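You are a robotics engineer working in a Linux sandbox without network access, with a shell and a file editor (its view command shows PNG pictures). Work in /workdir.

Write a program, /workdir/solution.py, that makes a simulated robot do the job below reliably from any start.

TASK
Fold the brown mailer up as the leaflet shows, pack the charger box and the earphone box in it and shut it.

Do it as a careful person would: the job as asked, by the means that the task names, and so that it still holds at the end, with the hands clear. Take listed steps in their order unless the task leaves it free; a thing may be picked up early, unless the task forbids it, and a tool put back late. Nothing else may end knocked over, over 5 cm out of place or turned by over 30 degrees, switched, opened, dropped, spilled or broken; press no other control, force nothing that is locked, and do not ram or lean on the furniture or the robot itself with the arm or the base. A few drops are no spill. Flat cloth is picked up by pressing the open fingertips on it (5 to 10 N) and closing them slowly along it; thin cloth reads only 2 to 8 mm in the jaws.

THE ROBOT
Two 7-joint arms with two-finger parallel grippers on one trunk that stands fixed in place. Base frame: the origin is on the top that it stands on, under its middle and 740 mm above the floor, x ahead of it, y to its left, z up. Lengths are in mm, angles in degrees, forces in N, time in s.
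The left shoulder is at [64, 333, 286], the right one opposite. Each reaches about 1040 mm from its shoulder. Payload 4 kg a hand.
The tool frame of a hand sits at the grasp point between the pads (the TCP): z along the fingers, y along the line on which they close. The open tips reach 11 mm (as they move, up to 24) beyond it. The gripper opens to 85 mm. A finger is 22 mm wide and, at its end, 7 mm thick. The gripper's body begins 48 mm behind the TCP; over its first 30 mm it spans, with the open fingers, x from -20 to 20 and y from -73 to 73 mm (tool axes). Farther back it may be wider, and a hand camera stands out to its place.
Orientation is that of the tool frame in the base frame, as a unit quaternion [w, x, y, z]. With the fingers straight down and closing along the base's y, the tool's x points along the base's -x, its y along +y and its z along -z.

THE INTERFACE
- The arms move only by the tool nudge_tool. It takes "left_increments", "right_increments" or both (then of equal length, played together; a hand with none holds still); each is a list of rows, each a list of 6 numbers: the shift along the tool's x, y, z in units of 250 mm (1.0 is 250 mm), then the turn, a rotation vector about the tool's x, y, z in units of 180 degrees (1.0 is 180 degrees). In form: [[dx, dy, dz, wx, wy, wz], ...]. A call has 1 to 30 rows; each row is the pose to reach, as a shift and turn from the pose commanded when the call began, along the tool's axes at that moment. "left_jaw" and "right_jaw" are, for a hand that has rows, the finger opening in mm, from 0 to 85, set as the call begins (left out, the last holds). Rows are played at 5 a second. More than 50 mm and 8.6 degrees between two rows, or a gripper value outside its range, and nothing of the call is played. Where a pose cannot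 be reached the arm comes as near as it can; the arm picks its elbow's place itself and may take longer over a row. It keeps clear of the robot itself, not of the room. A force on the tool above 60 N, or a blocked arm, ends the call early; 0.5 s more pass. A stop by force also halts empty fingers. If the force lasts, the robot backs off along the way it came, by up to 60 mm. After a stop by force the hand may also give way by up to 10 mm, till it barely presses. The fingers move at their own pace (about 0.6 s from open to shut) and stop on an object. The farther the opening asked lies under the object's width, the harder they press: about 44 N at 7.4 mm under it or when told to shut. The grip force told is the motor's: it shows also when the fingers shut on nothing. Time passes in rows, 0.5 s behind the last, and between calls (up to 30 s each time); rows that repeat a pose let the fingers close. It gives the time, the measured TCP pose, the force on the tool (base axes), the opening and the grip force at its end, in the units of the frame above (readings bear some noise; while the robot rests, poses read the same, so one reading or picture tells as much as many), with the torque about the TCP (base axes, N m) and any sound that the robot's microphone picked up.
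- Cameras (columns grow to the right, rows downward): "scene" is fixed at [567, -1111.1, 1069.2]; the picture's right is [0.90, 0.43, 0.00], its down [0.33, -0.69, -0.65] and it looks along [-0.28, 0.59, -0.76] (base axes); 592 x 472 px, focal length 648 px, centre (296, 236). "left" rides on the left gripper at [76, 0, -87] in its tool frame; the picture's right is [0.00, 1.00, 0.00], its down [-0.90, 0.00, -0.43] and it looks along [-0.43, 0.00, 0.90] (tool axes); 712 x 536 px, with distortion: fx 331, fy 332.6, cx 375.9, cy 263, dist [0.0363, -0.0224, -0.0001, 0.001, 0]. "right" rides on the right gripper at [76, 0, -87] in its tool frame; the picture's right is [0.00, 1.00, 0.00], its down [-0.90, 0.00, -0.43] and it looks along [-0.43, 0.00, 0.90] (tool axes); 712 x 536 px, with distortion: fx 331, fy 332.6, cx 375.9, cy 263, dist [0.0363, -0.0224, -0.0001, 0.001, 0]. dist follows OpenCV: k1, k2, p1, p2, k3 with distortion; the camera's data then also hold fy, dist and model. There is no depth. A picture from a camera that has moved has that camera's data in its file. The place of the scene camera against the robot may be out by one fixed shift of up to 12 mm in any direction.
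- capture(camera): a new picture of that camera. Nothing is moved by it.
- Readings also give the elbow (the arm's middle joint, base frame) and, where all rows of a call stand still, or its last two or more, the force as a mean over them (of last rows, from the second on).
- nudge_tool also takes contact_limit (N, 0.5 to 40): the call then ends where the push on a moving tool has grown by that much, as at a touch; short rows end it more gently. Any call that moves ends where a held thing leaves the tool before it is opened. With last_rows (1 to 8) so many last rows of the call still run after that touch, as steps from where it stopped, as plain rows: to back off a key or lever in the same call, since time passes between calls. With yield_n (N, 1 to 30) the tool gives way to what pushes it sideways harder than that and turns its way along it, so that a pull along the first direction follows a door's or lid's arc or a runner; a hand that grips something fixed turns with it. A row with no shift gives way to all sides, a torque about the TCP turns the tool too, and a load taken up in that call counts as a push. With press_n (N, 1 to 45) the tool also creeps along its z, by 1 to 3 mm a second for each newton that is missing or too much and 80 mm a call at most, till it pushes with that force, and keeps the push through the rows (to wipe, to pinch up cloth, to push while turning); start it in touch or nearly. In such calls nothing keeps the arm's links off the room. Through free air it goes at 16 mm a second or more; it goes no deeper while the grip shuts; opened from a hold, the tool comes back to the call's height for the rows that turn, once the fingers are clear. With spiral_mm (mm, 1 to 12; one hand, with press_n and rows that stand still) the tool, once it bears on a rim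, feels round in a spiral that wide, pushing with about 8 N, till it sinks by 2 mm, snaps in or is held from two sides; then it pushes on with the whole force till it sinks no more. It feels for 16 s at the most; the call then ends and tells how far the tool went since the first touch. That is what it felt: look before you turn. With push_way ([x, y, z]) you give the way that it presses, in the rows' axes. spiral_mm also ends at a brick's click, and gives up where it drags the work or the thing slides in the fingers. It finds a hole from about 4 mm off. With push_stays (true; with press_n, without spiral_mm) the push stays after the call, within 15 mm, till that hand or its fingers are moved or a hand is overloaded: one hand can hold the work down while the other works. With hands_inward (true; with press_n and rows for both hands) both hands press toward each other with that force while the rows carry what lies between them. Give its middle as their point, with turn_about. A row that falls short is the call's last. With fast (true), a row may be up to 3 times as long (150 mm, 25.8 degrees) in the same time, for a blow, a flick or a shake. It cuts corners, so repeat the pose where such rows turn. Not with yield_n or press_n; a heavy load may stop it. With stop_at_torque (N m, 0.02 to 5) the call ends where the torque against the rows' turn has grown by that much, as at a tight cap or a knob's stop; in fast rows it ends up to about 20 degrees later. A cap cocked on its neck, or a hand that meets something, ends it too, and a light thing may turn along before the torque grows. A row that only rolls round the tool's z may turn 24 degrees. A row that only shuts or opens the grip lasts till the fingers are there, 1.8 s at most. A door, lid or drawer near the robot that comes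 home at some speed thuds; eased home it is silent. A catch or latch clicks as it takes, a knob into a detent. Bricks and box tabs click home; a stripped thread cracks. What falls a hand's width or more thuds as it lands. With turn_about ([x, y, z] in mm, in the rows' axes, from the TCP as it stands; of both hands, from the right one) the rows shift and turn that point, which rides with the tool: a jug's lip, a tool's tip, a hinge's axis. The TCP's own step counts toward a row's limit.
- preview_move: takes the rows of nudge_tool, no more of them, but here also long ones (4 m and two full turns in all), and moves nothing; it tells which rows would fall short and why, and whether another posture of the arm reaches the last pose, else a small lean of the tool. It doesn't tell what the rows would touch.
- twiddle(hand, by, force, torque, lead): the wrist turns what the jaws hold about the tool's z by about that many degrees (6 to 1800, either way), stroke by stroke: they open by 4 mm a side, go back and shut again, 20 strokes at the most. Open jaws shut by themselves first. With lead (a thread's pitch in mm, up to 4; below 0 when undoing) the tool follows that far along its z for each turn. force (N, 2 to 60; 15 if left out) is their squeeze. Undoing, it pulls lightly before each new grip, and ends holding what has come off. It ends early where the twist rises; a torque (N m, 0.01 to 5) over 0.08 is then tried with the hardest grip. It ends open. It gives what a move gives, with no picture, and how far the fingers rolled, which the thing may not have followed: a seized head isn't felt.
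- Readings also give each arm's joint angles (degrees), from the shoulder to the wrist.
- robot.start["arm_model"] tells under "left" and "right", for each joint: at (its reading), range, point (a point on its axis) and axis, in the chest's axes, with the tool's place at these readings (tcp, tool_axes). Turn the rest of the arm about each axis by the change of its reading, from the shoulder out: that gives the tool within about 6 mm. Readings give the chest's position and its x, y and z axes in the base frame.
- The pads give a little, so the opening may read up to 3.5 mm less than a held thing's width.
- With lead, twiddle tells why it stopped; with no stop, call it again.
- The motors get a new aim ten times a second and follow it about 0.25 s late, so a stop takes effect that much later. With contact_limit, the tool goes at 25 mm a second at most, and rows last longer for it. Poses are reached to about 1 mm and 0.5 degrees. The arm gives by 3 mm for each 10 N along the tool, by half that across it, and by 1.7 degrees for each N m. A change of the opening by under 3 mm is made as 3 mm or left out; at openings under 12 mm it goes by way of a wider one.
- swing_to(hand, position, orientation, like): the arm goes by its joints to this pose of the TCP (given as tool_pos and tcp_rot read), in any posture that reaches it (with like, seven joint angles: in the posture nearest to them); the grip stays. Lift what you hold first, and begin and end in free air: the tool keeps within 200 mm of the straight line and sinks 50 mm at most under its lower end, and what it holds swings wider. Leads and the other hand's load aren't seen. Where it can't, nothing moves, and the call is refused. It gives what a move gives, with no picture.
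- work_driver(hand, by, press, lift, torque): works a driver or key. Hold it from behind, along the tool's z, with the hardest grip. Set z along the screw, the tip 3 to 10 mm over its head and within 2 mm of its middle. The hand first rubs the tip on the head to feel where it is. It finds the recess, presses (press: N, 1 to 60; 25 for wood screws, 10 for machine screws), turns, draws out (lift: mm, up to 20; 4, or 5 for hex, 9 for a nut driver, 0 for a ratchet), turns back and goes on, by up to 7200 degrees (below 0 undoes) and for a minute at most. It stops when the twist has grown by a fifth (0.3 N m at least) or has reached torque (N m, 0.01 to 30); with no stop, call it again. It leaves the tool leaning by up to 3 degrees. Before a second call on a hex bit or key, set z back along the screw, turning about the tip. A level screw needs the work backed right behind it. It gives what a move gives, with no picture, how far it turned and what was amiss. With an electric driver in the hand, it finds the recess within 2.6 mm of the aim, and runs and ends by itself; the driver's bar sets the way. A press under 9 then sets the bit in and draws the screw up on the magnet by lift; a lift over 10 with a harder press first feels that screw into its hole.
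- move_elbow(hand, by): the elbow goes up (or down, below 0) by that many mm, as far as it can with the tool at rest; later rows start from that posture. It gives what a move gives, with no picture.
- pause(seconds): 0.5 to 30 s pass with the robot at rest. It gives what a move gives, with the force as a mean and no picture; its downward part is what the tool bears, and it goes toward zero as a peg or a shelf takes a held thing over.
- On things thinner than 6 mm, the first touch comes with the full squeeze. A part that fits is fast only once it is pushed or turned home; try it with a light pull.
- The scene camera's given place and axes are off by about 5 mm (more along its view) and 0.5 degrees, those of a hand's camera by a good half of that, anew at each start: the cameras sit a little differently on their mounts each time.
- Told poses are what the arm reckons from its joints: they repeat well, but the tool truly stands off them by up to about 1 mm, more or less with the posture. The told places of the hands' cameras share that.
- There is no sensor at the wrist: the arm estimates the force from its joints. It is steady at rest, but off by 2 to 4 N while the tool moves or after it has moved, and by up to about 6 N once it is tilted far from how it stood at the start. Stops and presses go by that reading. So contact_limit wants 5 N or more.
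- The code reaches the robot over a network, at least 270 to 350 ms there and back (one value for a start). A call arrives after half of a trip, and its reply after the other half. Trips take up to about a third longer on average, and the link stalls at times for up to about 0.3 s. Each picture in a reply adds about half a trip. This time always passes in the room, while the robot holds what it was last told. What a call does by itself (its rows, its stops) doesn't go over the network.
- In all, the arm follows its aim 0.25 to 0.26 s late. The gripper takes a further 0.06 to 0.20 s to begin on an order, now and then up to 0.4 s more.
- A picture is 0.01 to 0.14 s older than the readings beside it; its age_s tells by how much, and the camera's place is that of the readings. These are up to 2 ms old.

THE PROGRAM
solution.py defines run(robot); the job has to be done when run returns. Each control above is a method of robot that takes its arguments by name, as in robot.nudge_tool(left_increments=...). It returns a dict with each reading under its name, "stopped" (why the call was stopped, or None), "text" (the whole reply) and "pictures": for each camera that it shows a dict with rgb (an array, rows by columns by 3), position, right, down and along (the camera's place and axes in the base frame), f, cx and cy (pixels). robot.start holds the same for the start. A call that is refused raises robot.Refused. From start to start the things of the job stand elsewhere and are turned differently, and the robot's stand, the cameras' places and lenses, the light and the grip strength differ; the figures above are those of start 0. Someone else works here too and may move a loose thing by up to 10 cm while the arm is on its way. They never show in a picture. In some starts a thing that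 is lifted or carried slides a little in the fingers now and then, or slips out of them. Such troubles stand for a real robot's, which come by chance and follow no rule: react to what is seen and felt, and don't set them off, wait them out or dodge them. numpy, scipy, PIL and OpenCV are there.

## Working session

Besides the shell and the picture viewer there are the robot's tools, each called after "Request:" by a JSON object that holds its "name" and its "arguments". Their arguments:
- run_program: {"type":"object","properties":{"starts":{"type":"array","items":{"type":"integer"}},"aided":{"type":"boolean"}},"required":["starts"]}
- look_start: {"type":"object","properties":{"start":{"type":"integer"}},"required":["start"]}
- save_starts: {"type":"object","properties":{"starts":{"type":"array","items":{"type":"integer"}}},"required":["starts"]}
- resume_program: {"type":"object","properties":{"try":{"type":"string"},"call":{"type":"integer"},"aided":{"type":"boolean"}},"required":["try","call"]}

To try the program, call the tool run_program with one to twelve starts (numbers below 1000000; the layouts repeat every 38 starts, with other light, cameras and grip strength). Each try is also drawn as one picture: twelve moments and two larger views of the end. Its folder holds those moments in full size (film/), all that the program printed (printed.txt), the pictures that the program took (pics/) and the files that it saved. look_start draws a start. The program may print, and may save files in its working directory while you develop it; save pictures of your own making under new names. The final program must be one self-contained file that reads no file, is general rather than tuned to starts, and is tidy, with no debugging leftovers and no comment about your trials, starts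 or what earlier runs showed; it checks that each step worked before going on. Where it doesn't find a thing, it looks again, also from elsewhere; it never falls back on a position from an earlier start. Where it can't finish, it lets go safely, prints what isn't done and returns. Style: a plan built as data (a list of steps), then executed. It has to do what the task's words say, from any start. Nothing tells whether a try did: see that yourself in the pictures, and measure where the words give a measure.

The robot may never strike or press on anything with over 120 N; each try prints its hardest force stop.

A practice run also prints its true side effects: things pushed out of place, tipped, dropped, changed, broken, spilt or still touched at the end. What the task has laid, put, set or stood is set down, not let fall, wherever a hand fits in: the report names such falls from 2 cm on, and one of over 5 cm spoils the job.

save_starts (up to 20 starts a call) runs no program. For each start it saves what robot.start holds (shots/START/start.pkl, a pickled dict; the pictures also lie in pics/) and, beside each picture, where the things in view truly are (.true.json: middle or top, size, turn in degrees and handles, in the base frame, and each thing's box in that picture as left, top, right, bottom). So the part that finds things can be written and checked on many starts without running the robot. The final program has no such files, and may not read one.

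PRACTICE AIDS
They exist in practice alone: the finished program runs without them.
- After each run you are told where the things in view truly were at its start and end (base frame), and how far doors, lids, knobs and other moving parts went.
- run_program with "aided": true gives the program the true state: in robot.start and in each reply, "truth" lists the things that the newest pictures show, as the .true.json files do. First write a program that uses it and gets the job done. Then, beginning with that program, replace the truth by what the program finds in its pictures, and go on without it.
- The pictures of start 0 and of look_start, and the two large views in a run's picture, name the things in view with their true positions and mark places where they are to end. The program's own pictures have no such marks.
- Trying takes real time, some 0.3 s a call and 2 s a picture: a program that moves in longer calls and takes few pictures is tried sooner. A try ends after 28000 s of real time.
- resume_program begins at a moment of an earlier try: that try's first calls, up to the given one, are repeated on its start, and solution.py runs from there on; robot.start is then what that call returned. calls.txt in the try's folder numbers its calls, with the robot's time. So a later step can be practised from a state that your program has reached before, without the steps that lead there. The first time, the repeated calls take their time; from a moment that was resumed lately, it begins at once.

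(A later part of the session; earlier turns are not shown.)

```bash
cd /workdir; cat src/p4_planner.py
```

```text
# ---------------------------------------------------------------- where and how to work

AMPLE = 30.0                # room beyond this counts for little
ENOUGH = 8.0                # with this much room a step is done where the mailer lies
MOVE_COST, GRIP_COST = 700.0, 400.0
GRID_AXES = np.arange(80, 681, 40.0), np.arange(-720, 721, 40.0), np.arange(-180, 180, 15.0)
GRID = np.stack(np.meshgrid(*GRID_AXES, indexing="ij"), -1).reshape(-1, 3)
GRID_SHAPE = tuple(len(axis) for axis in GRID_AXES)
FLOOR_CORNERS = PANELS["floor"].outline * [0.8, 0.8, 1]


def in_chunks(function, items, size):
    parts = [function(items[k:k + size]) for k in range(0, max(len(items), 1), size)]
    return np.concatenate(parts)


def lying_room(scene, places, points):
    """The room that card with these edge points has at each place."""
    raised = points[points[:, 2] > 8]

    def room(some):
        gaps = [scene.room_gap(to_base(some[:, None], points)).min(-1) - 12,
                scene.inset(to_base(some[:, None], FLOOR_CORNERS)).min(-1)]
        upright = to_base(some[:, None], raised)
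        return np.min(gaps + [rod_gap(upright, a, b).min(-1, initial=999) - r - 8
                              for a, b, r in STAND[:5]], 0)
    return in_chunks(room, places, 2000)


def swept_card(step):
    """Edge points of the card on its way through a step."""
    states = [{name: angle + share * (step.after[name] - angle)
               for name, angle in step.before.items()} for share in (0, 0.2, 0.6, 1)]
    return thinned(np.concatenate([card_points(folds) for folds in states]), 24)


def best_ways(scene, step, places, held=None):
    """For each place: room, working hand, way and hold.  A hold already taken is favoured."""
    def best(some):
        found = np.zeros((len(some), 4))
        found[:, 0] = -99
        for index, hand in enumerate(HANDS):
            work, work_room, twist = scene.reach(hand, placed(some[:, None, None], step.samples))
            work_room = np.where(np.ptp(twist, axis=-1) < 180, work_room.min(-1), -99)
            rows = np.flatnonzero(work_room.max(-1) > -10)
            holds = placed(some[rows, None], step.holds)
            hold, hold_room, _ = scene.reach(OTHER[hand], holds)
            hold_room = np.minimum(hold_room, scene.inset(holds[..., :3]) - 12)
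            rooms = np.broadcast_arrays(work_room[rows, :, None], hold_room[:, None], step.fits)
            merit = (np.minimum(np.min(rooms, 0), AMPLE)
                     + 0.02 * np.minimum(rooms, 70).sum(0) - step.awkward)
            if held is not None and held[0] == OTHER[hand]:
                merit = merit + 12 * ((norm(step.holds - held[1]) < 1) & (merit > ENOUGH))
            merit = merit.reshape(len(rows), step.fits.size)
            top = np.argsort(-merit, -1)[:, :8 if len(places) > 1 else 200]
            ways, takes = np.unravel_index(top, step.fits.shape)
            line = np.arange(len(rows))[:, None]
            apart = mutual_gap(work[rows[:, None], ways], hold[line, takes, None]).min(-1)
            merit = merit[line, top] - np.maximum(AMPLE - apart + ARMS_APART, 0) + np.maximum(
                AMPLE - step.fits[ways, takes], 0)
            pick = line[:, 0], merit.argmax(-1)
            better = merit[pick] > found[rows, 0]
            found[rows[better]] = stack(merit[pick], index, ways[pick], takes[pick])[better]
        return found

    found = np.zeros((len(places), 4))
    found[:, 0] = np.minimum(lying_room(scene, places, swept_card(step)), 99)
    if step.slides:
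        slid = to_base(places[:, None], FLOOR_CORNERS - [0, step.slides, 0])
        found[:, 0] = np.minimum(found[:, 0], scene.inset(slid).min(-1))
    rows = np.flatnonzero(found[:, 0] > -10)
    lying = found[rows, 0]
    found[rows] = in_chunks(best, places[rows], 60)
    found[rows, 0] = np.minimum(found[rows, 0], 2 * lying + 6)
    return found


def cost_of(room):
    return np.where(room > 0, 0.6 * np.maximum(AMPLE - room, 0) ** 2, np.inf)


def within_reach(scene):
    spans = np.array([norm(GRID[:, :2] - SHOULDER[hand][:2]) for hand in HANDS])
    return (spans.max(0) < 900) & (spans.min(0) > 150) & (scene.inset(GRID * [1, 1, 0]) > 45)


def outlook(scene, steps):
    """For each step and each place of the grid, what it costs to do it there and go on."""
    rows = np.flatnonzero(within_reach(scene))
    costs, onward = {}, np.zeros(len(GRID))
    for step in reversed(steps):
        cost = np.full(len(GRID), np.inf)
        cost[rows] = cost_of(step.rooms(scene, GRID[rows]))
        costs[step.name] = cost + onward
        onward = np.minimum(costs[step.name], min(costs[step.name].min() + MOVE_COST, 1e5))
    return costs


def handles(folds):
    """The grips by which the mailer can be drawn over the table: (hand, pose) each."""
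    names = ["front wall"] if folds["front wall"] > 40 else ["flap"] if folds["flap"] > 40 else []
    return [(hand, grip) for name in names for hand in HANDS
            for grip in grips_on(name, (0,), (-24, 0, 24))]


def drag_room(scene, hand, grip, places, points):
    _, room, twist = scene.reach(hand, placed(places, grip))
    return np.minimum(room, lying_room(scene, places, points) + 5), twist


def between(start, end, step=20.0, turn=6.0):
    count = int(max(norm(end[:2] - start[:2]) / step, abs(end[2] - start[2]) / turn)) + 1
    return np.linspace(start, end, count + 1)


def plan_drag(scene, costs):
    """The legs, (hand, grip, places) each, that take the mailer to the best place in reach."""
    grips, points = handles(scene.folds), card_points(scene.folds)
    rows = np.flatnonzero(scene.inset(GRID * [1, 1, 0]) > 45)
    lying = lying_room(scene, GRID[rows], points)
    rows, lying = rows[lying > 0], lying[lying > 0]
    count, places = len(rows), GRID[rows]
    index = np.full(len(GRID), -1)
    index[rows] = np.arange(count)
    index = np.pad(index.reshape(GRID_SHAPE), ((1, 1), (1, 1), (0, 0)), constant_values=-1)
    pairs = np.concatenate([stack(index, np.roll(index, shift, (0, 1, 2))).reshape(-1, 2)
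                            for shift in itertools.product((-1, 0, 1), repeat=3) if any(shift)])
    a, b = pairs[pairs.min(1) >= 0].astype(int).T
    length = lambda p, q: np.hypot(norm(p[..., :2] - q[..., :2]), 1.5 * wrap(p[..., 2] - q[..., 2]))
    source, first = count * (len(grips) + 1), length(places, scene.mailer)
    edges = []
    for layer, (hand, grip) in enumerate(grips, 1):
        _, room, twist = scene.reach(hand, placed(places, grip))
        worry = 0.4 * (1 + (np.maximum(AMPLE - np.minimum(room, lying), 0) / 12) ** 2)
        good = (room[a] > 3) & (room[b] > 3) & (np.abs(twist[a] - twist[b]) < 60)
        nodes, free = layer * count + np.arange(count), np.flatnonzero(room > 3)
        edges += [stack(nodes[a], nodes[b], length(places[a], places[b]) * worry[b])[good],
                  stack(nodes, np.arange(count), 1.0)[free],
                  stack(np.arange(count), nodes, GRIP_COST + 150 * worry)[free]]
        _, here, twist_here = scene.reach(hand, placed(scene.mailer[None], grip))
        if here[0] > 0:
            near = free[(first[free] < 75) & (np.abs(twist[free] - twist_here) < 60)]
            edges.append(stack(source, nodes[near], first[near] + cost_of(here[0]) + 1))
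    edges = np.concatenate(edges) if edges else np.zeros((0, 3))
    graph = coo_matrix((edges[:, 2], edges[:, :2].astype(int).T), (source + 1, source + 1))
    distance, previous = dijkstra(graph.tocsr(), indices=source, return_predecessors=True)
    total = distance[:count] + costs[rows]
    if not np.isfinite(total).any():
        raise Halt("there is no place within reach at which to go on")
    chain = [int(total.argmin())]
    while previous[chain[0]] != source:
        chain.insert(0, previous[chain[0]])
    legs, start = [], scene.mailer
    for layer, nodes in itertools.groupby(chain, lambda node: node // count):
        if layer:
            way = np.array([start] + [places[node % count] for node in nodes])
            way[:, 2] = np.unwrap(way[:, 2], period=360)
            legs.append((*grips[layer - 1], straightened(scene, *grips[layer - 1], way, points)))
            start = way[-1]
    return legs


def straightened(scene, hand, grip, way, points):
    """The way with its corners cut wherever that leaves as much room."""
    rooms = drag_room(scene, hand, grip, way, points)[0]
    kept = [0]
    while kept[-1] < len(way) - 1:
        for end in range(len(way) - 1, kept[-1], -1):
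            room, twist = drag_room(scene, hand, grip, between(way[kept[-1]], way[end]), points)
            if (room.min() > min(rooms[kept[-1]:end + 1].min() - 2, 20)
                    and np.abs(np.diff(twist)).max() < 60):
                break
        kept.append(end)
    return np.concatenate([between(way[i], way[j])[1:] for i, j in zip(kept, kept[1:])])


def rest_poses(hand):
    """Poses high up, all round the arm's base."""
    way = np.arange(-120, 121, 20.0)
    return np.concatenate([
        pose(SHOULDER[hand][0] + out * cos(way), SHOULDER[hand][1] + out * sin(way), z, way + yaw)
        for out, z in ((300, 400), (380, 300), (270, 230)) for yaw in (-80, 0, 80)])


def air_room(scene, hand, poses, other, load=None):
    """The room at poses in free air, and the last joint; other holds the other arm's balls."""
    balls, room, twist = scene.reach(hand, poses)
    gaps = [room, poses[:, Z] - 4, mutual_gap(balls, other) - ARMS_APART]
    low, radii = balls[:, :IN_HAND], RADII[:IN_HAND]
    if load is not None:
        held = poses[:, None, :3] + load @ hand_axes(poses)
        gaps += [(gap - LOAD_RADIUS - 8).min(-1) for gap in (
            held[..., 2], scene.room_gap(held), *(rod_gap(held, a, b) - r for a, b, r in STAND))]
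        low, radii = np.concatenate([low, held], 1), np.r_[radii, [LOAD_RADIUS] * len(load)]
    if scene.mailer is not None:
        gaps.append((card_gap(to_local(scene.mailer, low), scene.folds) - radii).min(-1) - 8)
    gaps += [(scene.box_gap(low, name) - radii).min(-1) - 5 for name in scene.boxes]
    return np.min(gaps, 0), twist


POSE_SCALE = np.array([1, 1, 1, 1.5, 4, 4, 0])


def plan_route(scene, hand, start, goal, other, load=None):
    """A dense path through free air, or None.  It is sought among poses strewn about."""
    ends = with_jaw(np.array([start, unwound(hand, goal)]), max(start[JAW], goal[JAW]))
    end_rooms = air_room(scene, hand, ends, other, load)[0]
    chance = np.random.default_rng(0)

    def spare(poses, margin):
        room, twist = air_room(scene, hand, poses, other, load)
        near = norm((poses[:, None] - ends) * POSE_SCALE) * margin / 200 + end_rooms - 3
        return room - np.minimum(near.min(-1), margin), twist

    def passes(a, b, margin):
        room, twist = spare(np.r_[[a], dense([a, b], 18, 8)], margin)
        return room.min() >= 0 and np.abs(np.diff(twist)).max() < 90

    def search(margin, count):
        share = np.clip(chance.uniform(-0.6, 1.6, (count, 1)), 0, 1)
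        scatter = chance.choice([0.25, 0.5, 1, 2], (count, 1)) * [70, 70, 70, 35, 12, 12, 0]
        nodes = ends[0] + share * (ends[1] - ends[0]) + scatter * (
            chance.normal(size=(count, 7)) + np.eye(7)[Z])
        nodes = np.r_[nodes, with_jaw(rest_poses(hand), ends[0, JAW])]
        nodes = nodes[(spare(nodes, margin)[0] > 2) & (norm(nodes[:, LEAN_X:JAW]) < 45)]
        nodes = np.r_[ends, nodes]
        costs = norm((nodes[:, None] - nodes) * POSE_SCALE) ** 1.6
        tried = {}
        for _ in range(300):
            previous = dijkstra(costs, indices=1, return_predecessors=True)[1]
            chain = [0]
            while previous[chain[-1]] >= 0:
                chain.append(previous[chain[-1]])
            if chain[-1] != 1:
                return None
            for edge in zip(chain, chain[1:]):
                if edge not in tried:
                    tried[edge] = passes(*nodes[list(edge)], margin)
                    costs[edge[::-1]] *= tried[edge]
            if all(tried[edge] for edge in zip(chain, chain[1:])):
                return nodes[chain]

    for margin, count in ((30, 250), (14, 500), (4, 1200)):
        keys = ends if passes(*ends, margin) else search(margin, count)
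        if keys is not None:
            kept = [0]
            while kept[-1] < len(keys) - 1:
                kept.append(next(k for k in range(len(keys) - 1, 0, -1) if k == kept[-1] + 1
                                 or passes(keys[kept[-1]], keys[k], margin)))
            return with_jaw(dense(keys[kept]), goal[JAW])
    return None


def grip_room(scene, hand, name, grips, places=None):
    """The room that a hand has to take a box by these grips, where it lies or at those places."""
    places = scene.boxes[name] if places is None else places[:, None]
    poses = placed(places, grips)
    balls, room, _ = scene.reach(hand, poses)
    room = np.minimum(room, scene.reach(hand, shifted(poses, z=70))[1])
    low = balls[..., :IN_HAND, :]
    gaps = [room] + [(scene.box_gap(low, other) - RADII[:IN_HAND]).min(-1) + 4
                     for other in scene.boxes if other != name]
    raised = [panel for panel, outline in outlines(scene.folds).items() if outline[:, 2].max() > 8]
    if raised:
        gaps.append(hand_gap(to_local(scene.mailer, low), scene.folds, raised))
    return np.min(gaps, 0)


def footprint(step, place):
    """Points on the table that the card or the fingers may pass over in a step."""
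    tips = np.concatenate([step.samples.reshape(-1, 7)])[:, :3]
    ring = 35 * stack(cos(np.arange(0, 360, 60)), sin(np.arange(0, 360, 60)), 0)
    points = np.r_[swept_card(step), (tips[tips[:, Z] < 45][:, None] + ring).reshape(-1, 3)]
    return to_base(place, thinned(points[points[:, 2] < 45] * [1, 1, 0], 24))


def trail(folds, legs):
    """Points on the table that the card passes over as it is drawn along."""
    points = card_points(folds)
    places = np.concatenate([leg[2] for leg in legs])
    swept = to_base(places[:, None], points[points[:, 2] < 45] * [1, 1, 0])
    return thinned(swept.reshape(-1, 3), 16)


def ground_needed(scene, steps, costs):
    """Points on the table that the card is likely to pass over in these steps."""
    scene, ground = replace(scene), []
    for step in steps:
        scene.folds = step.before
        if handles(scene.folds) and step.rooms(replace(scene, boxes={}), scene.mailer[None])[0] < ENOUGH:
            legs = plan_drag(scene, costs[step.name])
            ground.append(trail(scene.folds, legs))
            scene.mailer = legs[-1][2][-1]
        ground.append(footprint(step, scene.mailer))
    return thinned(np.concatenate(ground), 24)


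def plan_parking(scene, name, packing_grips, ground):
    """Choices of (hand, grip, place) that take a box off that ground, the best first."""
    spots = GRID[(GRID[:, 2] % 30 == 0) & (scene.inset(GRID * [1, 1, 0]) > 70)]
    others = [place[None, :2] for other, place in scene.boxes.items() if other != name]
    apart = in_chunks(lambda some: norm(some[:, None, :2] - ground[:, :2]).min(-1), spots, 500) - 56
    for other in others:
        apart = np.minimum(apart, 2 * (norm(spots[:, :2] - other) - 125))
    spots, apart = spots[apart > 10], apart[apart > 10]
    awkward = norm(BOX_GRIPS[:, [X, LEAN_X, LEAN_Y]] * [0.3, 0.1, 1.0])
    found = []
    for hand in HANDS:
        ease = np.minimum(grip_room(scene, hand, name, BOX_GRIPS), AMPLE) - awkward
        later = grip_room(scene, hand, name, packing_grips[:1], spots)[:, 0]
        for index in [k for k in np.argsort(-ease)[:6] if ease[k] + awkward[k] > -4]:
            level = BOX_GRIPS[index] * [1, 1, 1, 1, 1, 0, 1]
            room = np.minimum(grip_room(scene, hand, name, level[None], spots)[:, 0], later)
            merit = (3 * ease[index] + 3 * np.minimum(room, AMPLE) + np.minimum(apart, 130)
                     - 0.05 * norm(spots[:, :2] - scene.boxes[name][:2]) - 999 * (room < ENOUGH))
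            found += [(merit[k], hand, BOX_GRIPS[index], spots[k]) for k in np.argsort(-merit)[:2]]
    return [choice[1:] for choice in sorted(found, key=lambda choice: -choice[0]) if choice[0] > -500]


LENS, LENS_TILT = np.array([76.0, 0.0, 111.0]), 25.5        # a hand's camera, along the hand's axes
STANCES = np.array([pose(0, 0, 0, yaw, lean, toward) for yaw in range(0, 360, 30)
                    for lean in (0, 15, 30) for toward in range(0, 360 if lean else 1, 45)])


def plan_views(scene, hand, start, other, targets, unlike=()):
    """Poses from which a hand's camera sees these groups of points, the best first."""
    poses = np.tile(with_jaw(STANCES, start[JAW]), (3, 1))
    distance = np.repeat([220, 290, 390], len(STANCES))[:, None]
    poses[:, :3] = targets[0].mean(0) + (
        (distance * [sin(10), 0, cos(10)] - LENS)[:, None] @ hand_axes(poses))[:, 0]
    poses = np.r_[[start], poses]
    room, twist = air_room(scene, hand, poses, other)
    room[0] = AMPLE
    poses[:, YAW] = way_from_base(hand, poses) - twist + wrap(
        poses[:, YAW] - way_from_base(hand, poses) + twist)
    poses, room = poses[room > 12], room[room > 12]
    axes = hand_axes(poses)
    eyes = (poses[:, :3] + LENS @ axes)[:, None]
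    merit = 0.004 * np.minimum(room, AMPLE) - 0.0006 * norm((poses - start) * POSE_SCALE)
    merit[0] += 0.08
    for earlier in unlike:
        merit -= np.maximum(1 - np.abs(wrap(poses[:, YAW] - earlier[YAW])) / 100, 0)
    blocks = np.r_[np.c_[other, RADII], [(*(a + share * (b - a)), r) for a, b, r in STAND
                                         for share in np.linspace(0, 1, 5)]]
    for points in targets:
        rays = points - eyes
        length = norm(rays)
        rays /= length[..., None]
        x, side, up = np.moveaxis(rays @ axes.swapaxes(1, 2), -1, 0)
        ahead, high = turned(stack(-up, x), LENS_TILT).transpose(2, 0, 1)
        seen = (np.abs(high - 0.35 * ahead) < 0.39 * ahead) & (np.abs(side) < 0.95 * ahead)
        centres = blocks[:, :3] - eyes
        along = np.clip(rays @ centres.swapaxes(1, 2), 0, length[..., None])
        seen &= (norm(centres)[:, None] ** 2 - along ** 2 > blocks[:, 3] ** 2).all(-1)
        if scene.mailer is not None:
            seen &= ~behind_card(to_local(scene.mailer, points - 5 * rays),
                                 to_local(scene.mailer, eyes), scene.folds)
        merit += (seen * np.sqrt(250 / np.maximum(length, 200))).mean(-1)
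    return poses[np.argsort(-merit)]
```

```bash
cd /workdir; cat src/p5_vision.py
```

```text
# ---------------------------------------------------------------- seeing

CAMERAS = ("scene", *HANDS)
FLAW_SPREAD = {"scene": np.array([8, 8, 10, 0.5, 0.5, 0.5]),       # how far cameras may sit off
               **dict.fromkeys(HANDS, np.array([2.5, 2.5, 3.5, 0.3, 0.3, 0.3]))}
ROUND = np.arange(0.0, 360.0, 30.0)
FINGER_LINKS = [(k, k + 1) for k in (0, 1, 2, 3, 5, 6, 7, 8)] + [(3, 8), (4, 9)]


def blurred(image, sigma):
    return cv2.GaussianBlur(image, (0, 0), sigma)


def ramp(values, low, high):
    return np.clip(2 * (values - low) / (high - low) - 1, -1, 1)


def looked_up(image, pixels, how=cv2.INTER_LINEAR):
    """The image's values at those pixels, and zero outside it."""
    count = pixels.size // 2
    spots = np.resize(np.float32(pixels.clip(-9, 9999)), (count // 1000 + 1, 1000, 2))
    values = cv2.remap(image, spots, None, how).reshape(-1, *image.shape[2:])
    return values[:count].reshape(pixels.shape[:-1] + image.shape[2:])


def robot_balls(reading, poses):
    """Balls, (x, y, z, radius) each, that fill the outline of the whole robot."""
    rods = [(np.r_[a, r], np.r_[b, r]) for a, b, r in STAND]
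    for hand in HANDS:
        balls = np.c_[hand_balls(poses[hand]), RADII[:IN_HAND]]
        elbow = np.r_[reading[hand + "_elbow"], 58]
        rods += [(balls[a], balls[b]) for a, b in FINGER_LINKS] + [(ball, ball) for ball in balls]
        rods += [(balls[-1], elbow), (elbow, np.r_[SHOULDER[hand], 58])]
    return np.concatenate([np.linspace(a, b, int(3 * norm(b - a) / a[3]) + 1) for a, b in rods])


class View:
    """A picture, with its camera's place and how far each pixel sees past the robot."""

    def __init__(self, camera, picture, balls, flaws):
        self.camera, self.flaws = camera, flaws
        self.position = np.array(picture["position"], float)
        self.axes = np.array([picture[axis] for axis in ("right", "down", "along")], float)
        self.focal = np.array([picture["f"], picture.get("fy", picture["f"])])
        self.centre = np.array([picture["cx"], picture["cy"]])
        self.dist = picture.get("dist", np.zeros(5))
        self.rgb = np.asarray(picture["rgb"], np.float32) + 2
        self.free = np.full(self.rgb.shape[:2], 9999, np.float32)
        self.hide(balls)

    def hide(self, balls):
        """Count what lies behind these balls as unseen."""
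        offsets = balls[:, :3] - self.position
        distance = norm(offsets)
        rows = np.flatnonzero((distance > 1.25 * balls[:, 3]) & (offsets @ self.axes[2] > 0.3 * distance))
        rows = rows[np.argsort(-distance[rows])]
        rims = stack(cos(ROUND), sin(ROUND)) @ np.linalg.svd(offsets[rows, None])[2][:, 1:]
        rims = self.project(balls[rows, None, :3] + balls[rows, None, 3:] * rims)[0]
        free = np.full_like(self.free, 9999)
        for rim, near in zip(np.int32(rims.clip(-3000, 3000)), (distance - balls[:, 3])[rows]):
            cv2.fillConvexPoly(free, rim, float(near))
        self.free = np.minimum(self.free, free)

    def project(self, points):
        """The pixels at which points show, and their distances."""
        flaw = self.flaws[self.camera]
        axes = self.axes.T @ cv2.Rodrigues(np.radians(flaw[3:]))[0]
        p = (points - self.position) @ axes - flaw[:3]
        x, y = np.moveaxis(p[..., :2] / np.maximum(p[..., 2:], 1.0), -1, 0)
        k1, k2, p1, p2, k3 = self.dist
        r = np.minimum(x * x + y * y, 2.3)
        gain = 1 + r * (k1 + r * (k2 + r * k3)) + 2 * (p1 * y + p2 * x).clip(-0.01, 0.01)
        return self.centre + self.focal * stack(x * gain + p2 * r, y * gain + p1 * r), norm(p)

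    def shows(self, points):
        pixels, distance = self.project(points)
        return pixels, looked_up(self.free, pixels, cv2.INTER_NEAREST) > distance

    def develop(self, grey):
        """Work out what each pixel looks like, given the camera's colour for plain grey."""
        rgb = self.rgb / grey
        red, green, blue = np.moveaxis(np.log(blurred(rgb, 1.5)), -1, 0)
        slope = np.hypot(*np.gradient(np.log(blurred(rgb.mean(-1), 1.0) + 15)))
        brown = ramp(red - green, 0.04, 0.11)
        teal = ramp(green - red, 0.1, 0.3)
        printed = ramp(blurred(np.float32(slope > 0.02), 3.0), 0.1, 0.6)
        self.looks = {
            "brown": brown, "teal": teal, "grey": ramp((red + green) / 2 - blue, 0.07, 0.02),
            "printed white": np.minimum(printed, -np.maximum(brown, teal))}
        self.tones = {"card": blurred(rgb[..., 0] - rgb[..., 2], 1.0) / 45,
                      "colour": 2 * np.log(blurred(rgb, 0.8) + 15)}


def plain_grey(views):
    """A camera's colour for the table: the least yellow of what lies round the robot."""
    ground = stack(*np.meshgrid(np.arange(-200, 500, 6), np.arange(-500, 500, 6)), 0)
    colours = []
    for view in views:
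        pixels, shown = view.shows(ground)
        colours.append(looked_up(blurred(view.rgb, 2.5), pixels[shown]))
    colours = np.log(np.concatenate(colours).clip(1))
    colours = colours[colours[:, 1] > np.percentile(colours[:, 1], 40)]
    tints = colours - colours[:, 1:2]
    yellow = tints[:, 0] / 2 - tints[:, 2]
    return np.float32(np.exp(np.median(tints[yellow <= np.percentile(yellow, 35)], 0)))


def evidence(views, look, points):
    """How much points have that look in the views that show them, from -1 to 1."""
    total, count = 0.0, 0.3
    for view in views:
        pixels, shown = view.shows(points)
        total, count = total + shown * looked_up(view.looks[look], pixels), count + shown
    return np.float32(total / count)


def search(views, look, inside, outside, centre, reach, turns, step):
    """Places round a centre, and how well a thing with that look inside alone fits each."""
    points = np.r_[inside, outside]
    weights = np.r_[np.ones(len(inside)) / len(inside), -np.ones(len(outside)) / len(outside)]
    half, margin = int(reach / step), int(norm(points[:, :2]).max() / step) + 1
    count = 2 * half + 1
    line = step * np.arange(-half - margin, half + margin + 1)
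    x, y = np.meshgrid(centre[0] + line, centre[1] + line, indexing="ij")
    layers = {z: evidence(views, look, stack(x, y, z)) for z in set(points[:, 2])}
    scores = np.zeros((len(turns), count, count), np.float32)
    for score, turn in zip(scores, turns):
        cells = np.round(turned(points, turn) / step).astype(int) + margin
        for (i, j), z, weight in zip(cells, points[:, 2], np.float32(weights)):
            score += weight * layers[z][i:i + count, j:j + count]
    kept = np.s_[margin:-margin, margin:-margin]
    best = scores.argmax(0)
    return stack(x[kept], y[kept], np.asarray(turns)[best]).reshape(-1, 3), scores.max(0).ravel()


def along_sides(corners, spacing):
    """Points along a polygon's sides, and each side's direction."""
    points, ways = [], []
    for a, b in zip(corners, np.roll(corners, -1, 0)):
        count = int(np.ceil(norm(b - a) / spacing))
        points += [a + (b - a) * (k + 0.5) / count for k in range(count)]
        ways += [(b - a) / norm(b - a) for _ in range(count)]
    return np.array(points), np.array(ways)


def rectangle(half, z):
    return np.array([(x * half[0], y * half[1], z) for x, y in ((1, 1), (-1, 1), (-1, -1), (1, -1))])


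def lattice(half, counts, z):
    x, y = np.meshgrid(*(np.linspace(-h, h, n) for h, n in zip(half, counts)))
    return stack(x.ravel(), y.ravel(), z)


class Solid:
    """The edges of a stiff thing's faces.  Its state is its place."""
    tone = "colour"

    def __init__(self, faces, spacing):
        rows = [(*point, *way, *np.cross(face[1] - face[0], face[2] - face[1]))
                for face in faces for point, way in zip(*along_sides(face, spacing))]
        self.points, self.ways, self.normals = np.split(np.array(rows), 3, 1)

    def frame(self, place):
        return to_base(place * [0, 0, 1], np.eye(3)), place * [1, 1, 0]

    def edges(self, state):
        axes, origin = self.frame(state)
        return self.points @ axes + origin, self.ways @ axes

    def open_to(self, state, eye):
        axes, origin = self.frame(state)
        return (((eye - origin) @ axes.T - self.points) * self.normals).sum(-1) > 0


class Held(Solid):
    """A box in a hand.  Its state is the grip: the hand's pose in the box's frame."""

    def __init__(self, name, hand_pose):
        super().__init__(box_faces(name), 6)
        self.hand_pose = hand_pose

    def frame(self, grip):
        axes = hand_axes(grip).T @ hand_axes(self.hand_pose)
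        return axes, self.hand_pose[:3] - grip[:3] @ axes


def box_faces(name, rise=0.0):
    top, foot = (rectangle(BOXES[name] / 2, rise + z) for z in (BOXES[name][2], 0))
    return [top] + [np.array([top[k], top[k - 1], foot[k - 1], foot[k]]) for k in range(4)]


class Card:
    """The edges of both faces of the mailer.  Its state is its place and its folds."""
    tone = "card"

    def __init__(self):
        rows = []
        for index, (name, panel) in enumerate(PANELS.items()):
            for point, way in zip(*along_sides(panel.outline, 9)):
                out = np.cross(way, UP)
                out *= np.sign(out @ (point - panel.outline.mean(0)))
                across = [k for k, (other, next_to) in enumerate(PANELS.items())
                          if other != name and next_to.gap(point + 0.6 * out) < 0.1 - CARD / 2]
                joined = [max(k, index) for k in across if name == PANELS[NAMES[k]].parent
                          or panel.parent == NAMES[k]]
                if joined or not across:
                    rows += [(index, max(joined, default=0), face, *point, *way, *out)
                             for face in (1, -1)]
        rows = np.array(rows)
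        self.panel, self.crease, self.face = rows[:, :3].astype(int).T
        self.points, self.ways, self.outs = np.split(rows[:, 3:], 3, 1)

    def frames(self, state):
        frames = list(panel_frames(dict(zip(NAMES, state[3:]))).values())[1:]
        return (np.array(part)[self.panel] for part in zip(*frames))

    def local(self, state):
        matrices, shifts = self.frames(state)
        mitre = np.tan(np.radians(state[3:].clip(-100, 100) / 2))[self.crease, None]
        points = self.points + CARD / 2 * self.face[:, None] * (UP - mitre * self.outs)
        return (np.einsum("nij,nj->ni", matrices, points) + shifts,
                np.einsum("nij,nj->ni", matrices, self.ways), matrices[:, :, 2] * self.face[:, None])

    def edges(self, state):
        points, ways, _ = self.local(state)
        return to_base(state[:3], points), to_base(state[:3] * [0, 0, 1], ways)

    def open_to(self, state, eye):
        points, _, normals = self.local(state)
        eye = to_local(state[:3], eye)
        facing = ((eye - points) * normals).sum(-1) > 0
        facing &= (self.crease == 0) | (np.abs(state[3:][self.crease]) > 25)
        facing[facing] = ~behind_card(points[facing], eye, dict(zip(NAMES, state[3:])))
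        return facing


NAMES = list(PANELS)
MAILER = Card()
PROFILE = np.linspace(-1, 1, 25)


def matches(view, shape, state, reach):
    """Where a view shows the shape's edges, within that reach of where they are expected.

    Gives the edge points looked for, the pixels found, their normals, the pixels a mm and
    how clear each is.
    """
    points, ways = shape.edges(state)
    pixels, distance = view.project(points)
    along = view.project(points + ways)[0] - pixels
    scale = view.focal[0] / distance
    normals = turned(along, 90) / np.maximum(norm(along), 1e-6)[:, None]
    width = np.clip(reach * scale, 3, 48)[:, None]
    ends = pixels[:, None] + (width * [-1.1, 0, 1.1])[..., None] * normals[:, None]
    clear = (looked_up(view.free, ends, cv2.INTER_NEAREST) > distance[:, None]).all(-1)
    rows = np.flatnonzero(clear & (norm(along) > 0.3 * scale) & shape.open_to(state, view.position))
    pixels, normals, along, width = pixels[rows], normals[rows], along[rows], width[rows]
    line = pixels[:, None] + (width * PROFILE)[..., None] * normals[:, None]
    half = np.maximum(width / 12, 1.2)[..., None] * normals[:, None]
    rise = np.mean([looked_up(view.tones[shape.tone], line + by * along[:, None] + half)
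                    - looked_up(view.tones[shape.tone], line + by * along[:, None] - half)
                    for by in (-3, -1, 1, 3)], 0)
    rise = norm(rise.reshape(len(rows), len(PROFILE), -1)) if len(rows) else width * PROFILE
    peaks = (rise[:, 1:-1] >= rise[:, :-2]) & (rise[:, 1:-1] >= rise[:, 2:])
    worth = peaks * rise[:, 1:-1] * np.exp(-PROFILE[1:-1] ** 2)
    top, each = worth.argmax(-1) + 1, np.arange(len(rows))
    before, peak, after = (rise[each, top + k] for k in (-1, 0, 1))
    fine = np.clip((after - before) / np.maximum(4 * peak - 2 * (before + after), 1e-6), -1, 1)
    found = line[each, top] + fine[:, None] * width / 12 * normals
    return rows, found, normals, scale[rows], (ramp(worth.max(-1), 0.05, 0.16) + 1) / 2


@dataclass
class Fit:
    state: np.ndarray
    doubt: np.ndarray       # the standard error of each figure of the state
    sought: np.ndarray      # for each edge point, in how many views it was looked for
    met: np.ndarray         # and in how many it was found

    def share(self, rows=Ellipsis):
        return self.met[rows].sum() / (self.sought[rows].sum() + 2)

    def score(self):
        return (self.met - 0.45 * self.sought).sum()


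def align(views, shape, guess, spread, reaches, cameras=()):
    """Fit a shape's state to the edges in the views; those cameras' flaws are fitted too."""
    free, flaws = np.flatnonzero(spread), views[0].flaws
    scales = np.concatenate([spread[free], *(FLAW_SPREAD[camera] for camera in cameras)])
    figures = np.concatenate([0 * free, *(flaws[camera] for camera in cameras)]) / scales

    def state_of(figures):
        change, state = figures * scales, guess.astype(float)
        state[free] += change[:len(free)]
        flaws.update(zip(cameras, change[len(free):].reshape(-1, 6)))
        return state

    def misses(figures):
        points = shape.edges(state_of(figures))[0]
        return np.concatenate([((view.project(points[rows])[0] - found) * normals).sum(-1)
                               for view, (rows, found, normals, _, _) in zip(views, seen)])

    for reach in reaches:
        seen = [matches(view, shape, state_of(figures), reach) for view in views]
        rows, _, _, scale, clarity = (np.concatenate(part) for part in zip(*seen))
        noise = np.hypot(0.4, max(0.6, reach / 5) * scale)
        miss = misses(figures) / noise
        slopes = np.array([(misses(figures + 0.01 * unit) / noise - miss) / 0.01
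                           for unit in np.eye(len(figures))])
        change = np.zeros(len(figures))
        for _ in range(6):
            agree = clarity / (1 + ((miss + change @ slopes) / 2) ** 2) ** 2
            weighted = slopes * agree / 6
            stiffness = weighted @ slopes.T + np.eye(len(figures))
            change = -np.linalg.solve(stiffness, weighted @ miss + figures)
        figures = figures + change
    doubt = np.zeros(len(guess))
    doubt[free] = (np.sqrt(np.diag(np.linalg.inv(stiffness))) * scales)[:len(free)]
    count = len(shape.points)
    return Fit(state_of(figures), doubt, np.bincount(rows, minlength=count),
               np.bincount(rows, agree, count))


def board(half, heights):
    """Points on the leaflet's board."""
    points = np.array([(x, 0, z) for z in heights for x in np.multiply(half, LEAFLET[0])], float)
    points[:, 1] = points[:, 2] * np.tan(np.radians(LEAFLET_RAKE)) - LEAFLET[1]
    return points


def find_table(views):
    inside, outside = (along_sides(rectangle(TABLE + by, 0), 45)[0] for by in (-22, 22))
    places, scores = search(views, "grey", np.r_[inside, lattice(TABLE - 90, (16, 8), 0)], outside,
                            (0, 0), 640, np.arange(-90, 90, 2.0), 12)
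    bases = np.array([SHOULDER[hand] for hand in HANDS])
    scores[(np.abs(to_local(places[:, None], bases)[..., :2]) > TABLE + 30).any((1, 2))] = -9
    fit = align(views, Solid([rectangle(TABLE, 0)], 25), places[scores.argmax()],
                np.array([15, 15, 1.5]), (25, 14, 8))
    return fit.state if fit.share() > 0.25 and fit.doubt[:2].max() < 12 else None


def find_leaflet(views, table):
    """The table, turned so that the leaflet stands toward its +y edge, and the leaflet."""
    columns, rows = np.array([-0.64, 0, 0.64]), np.array([42, 120, 196])      # of its drawings
    drawings = board(np.r_[columns - 0.08, columns + 0.08], np.r_[rows - 9, rows + 9])
    paper = np.r_[board((-0.95, -0.32, 0.32, 0.95), np.r_[rows, 84, 160]), board(columns, (84, 160))]
    shape = Solid([board((-1, 1), (0, LEAFLET[2]))[[0, 1, 3, 2]]], 12)
    found = []
    for side in (table, table + [0, 0, 180]):
        middle = to_base(side, np.array([0, 230.0, 0]))
        places, scores = search(views, "grey", paper, drawings, middle, 560,
                                side[2] + np.arange(-33, 34, 3.0), 7)
        scores[(np.abs(to_local(side, places)[:, :2] - [0, 230]) > [560, 90]).any(-1)] = -9
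        fit = align(views, shape, places[scores.argmax()], np.array([8, 8, 2]), (12, 8, 5))
        found.append((scores.max() + fit.share(), side, fit.state))
    merit, side, place = max(found, key=lambda choice: choice[0])
    return (side, place) if merit > 1.05 else (table, None)


def card_patches(folds, spacing):
    """For each panel, points all over it."""
    flat = stack(*np.meshgrid(np.arange(-230, 231, spacing), np.arange(-119, 286, spacing)), CARD / 2)
    frames = panel_frames(folds)
    return [flat[panel.gap(flat) <= -CARD / 2] @ frames[name][0].T + frames[name][1]
            for name, panel in PANELS.items()]


def find_card(views, folds, centre, reach, turns):
    """The place at which the mailer, so folded, covers the most that is brown."""
    points = np.concatenate(card_patches(folds, 19))
    points[:, 2] = 2 + 12 * np.round(points[:, 2] / 12)
    places, scores = search(views, "brown", points, points[:0], centre, reach, turns, 6)
    return places[scores.argmax()] if scores.max() > 0.25 else None


def fold_spreads(folds):
    """How far each fold may be off its last known angle."""
    rolled = [side for side in SIDES if folds[f"{side} outer wall"] > 78]
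    spreads = {name: 5.0 for name in PANELS}
    for name, outline in outlines(folds).items():
        if outline[:, 2].max() < 8 or (name.endswith(("wall", "top")) and name.split()[0] in rolled):
            spreads[name] = 1.5
    return {**spreads, "floor": 0.0}


def fit_card(views, place, folds, loose=()):
    """The mailer as the views show it near that place; the loose panels may be well off."""
    spreads = {**fold_spreads(folds), **dict.fromkeys(loose, 12.0)}
    return align(views, MAILER, np.r_[place, list(folds.values())],
                 np.r_[5, 5, 2.5, list(spreads.values())], (12, 9, 6, 4, 3))


def folds_of(fit):
    return dict(zip(NAMES, fit.state[3:]))


def read_card(views, place, folds, guesses):
    """The best fit for these guesses at the folds, with ill-fitting panels tried elsewhere."""
    fit = max((fit_card(views, place, {**folds, **guess}, guess) for guess in guesses), key=Fit.score)
    for name in NAMES[1:]:
        rows = np.isin(MAILER.panel, [k for k, other in enumerate(NAMES) if hangs_on(other, name)])
        if fit.sought[rows].sum() > 14 and fit.share(rows) < 0.4 and fit.share() > 0.2:
            folds = folds_of(fit)
            best = max((fit_card(views, fit.state[:3], {**folds, name: folds[name] + turn}, [name])
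                        for turn in (-27, -11, 11, 27)), key=Fit.score)
            fit = best if best.score() > fit.score() + 5 else fit
    return fit


def hangs_on(name, other):
    return name == other or (name != "floor" and hangs_on(PANELS[name].parent, other))


def find_box(views, name, centre, reach, allowed, rise=0.0):
    """The place of a box that lies flat at that height, or None."""
    half, top = BOXES[name][:2] / 2, BOXES[name][2] + rise
    look = "teal" if name == "earphone box" else "printed white"
    inside = np.r_[lattice(half - 7, (7, 4), top), lattice(half - 7, (5, 3), rise)]
    places, scores = search(views, look, inside, along_sides(rectangle(half + 26, top / 2), 30)[0],
                            centre, reach, np.arange(0, 180, 10.0), 4)
    scores[~allowed(places)] = -9
    shape, fits = Solid(box_faces(name, rise), 6), []
    for _ in range(3):
        place, score = places[scores.argmax()], scores.max()
        scores[norm(places[:, :2] - place[:2]) < 45] = -9
        for turn in (0, -20, 20) * bool(score > 0.3):
            fit = align(views, shape, place + [0, 0, turn], np.array([10, 10, 15]), (12, 10, 7, 5, 3))
            fits.append((fit.share() + 0.3 * score, fit))
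    merit, fit = max(fits, key=lambda choice: choice[0], default=(0, None))
    log('   box', name, np.round([100*f[0] for f in fits]), fit and round(fit.share(), 2), fit and fit.doubt)
    return fit.state if merit > 0.85 else None


class Eyes:
    """Takes pictures, and keeps what has been learnt about the cameras."""

    def __init__(self, arms):
        self.arms = arms
        self.flaws = {camera: np.zeros(6) for camera in CAMERAS}
        self.greys = {}

    def views_of(self, reply):
        balls = robot_balls(self.arms.reading, {hand: self.arms.measured(hand) for hand in HANDS})
        return [View(camera, picture, balls, self.flaws) for camera, picture in reply["pictures"].items()]

    def capture(self, *cameras):
        return [view for camera in cameras
                for view in self.views_of(self.arms.robot.capture(camera=camera))]

    def balance(self, views):
        self.greys = {camera: plain_grey([view for view in views if view.camera == camera])
                      for camera in CAMERAS}

    def developed(self, views, scene):
        for view in views:
            view.develop(self.greys[view.camera])
        if scene.leaflet is not None:
            hide(views, to_base(scene.leaflet, board(np.linspace(-1, 1, 22), range(0, 266, 17))), 16)
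        return views


def hide(views, points, radius):
    for view in views:
        view.hide(np.c_[points, np.full(len(points), radius)])


def hide_card(views, scene):
    """Count what lies behind the raised panels as unseen."""
    points = np.concatenate(card_patches(scene.folds, 7))
    hide(views, to_base(scene.mailer, points[points[:, 2] > 22]), 5)
```

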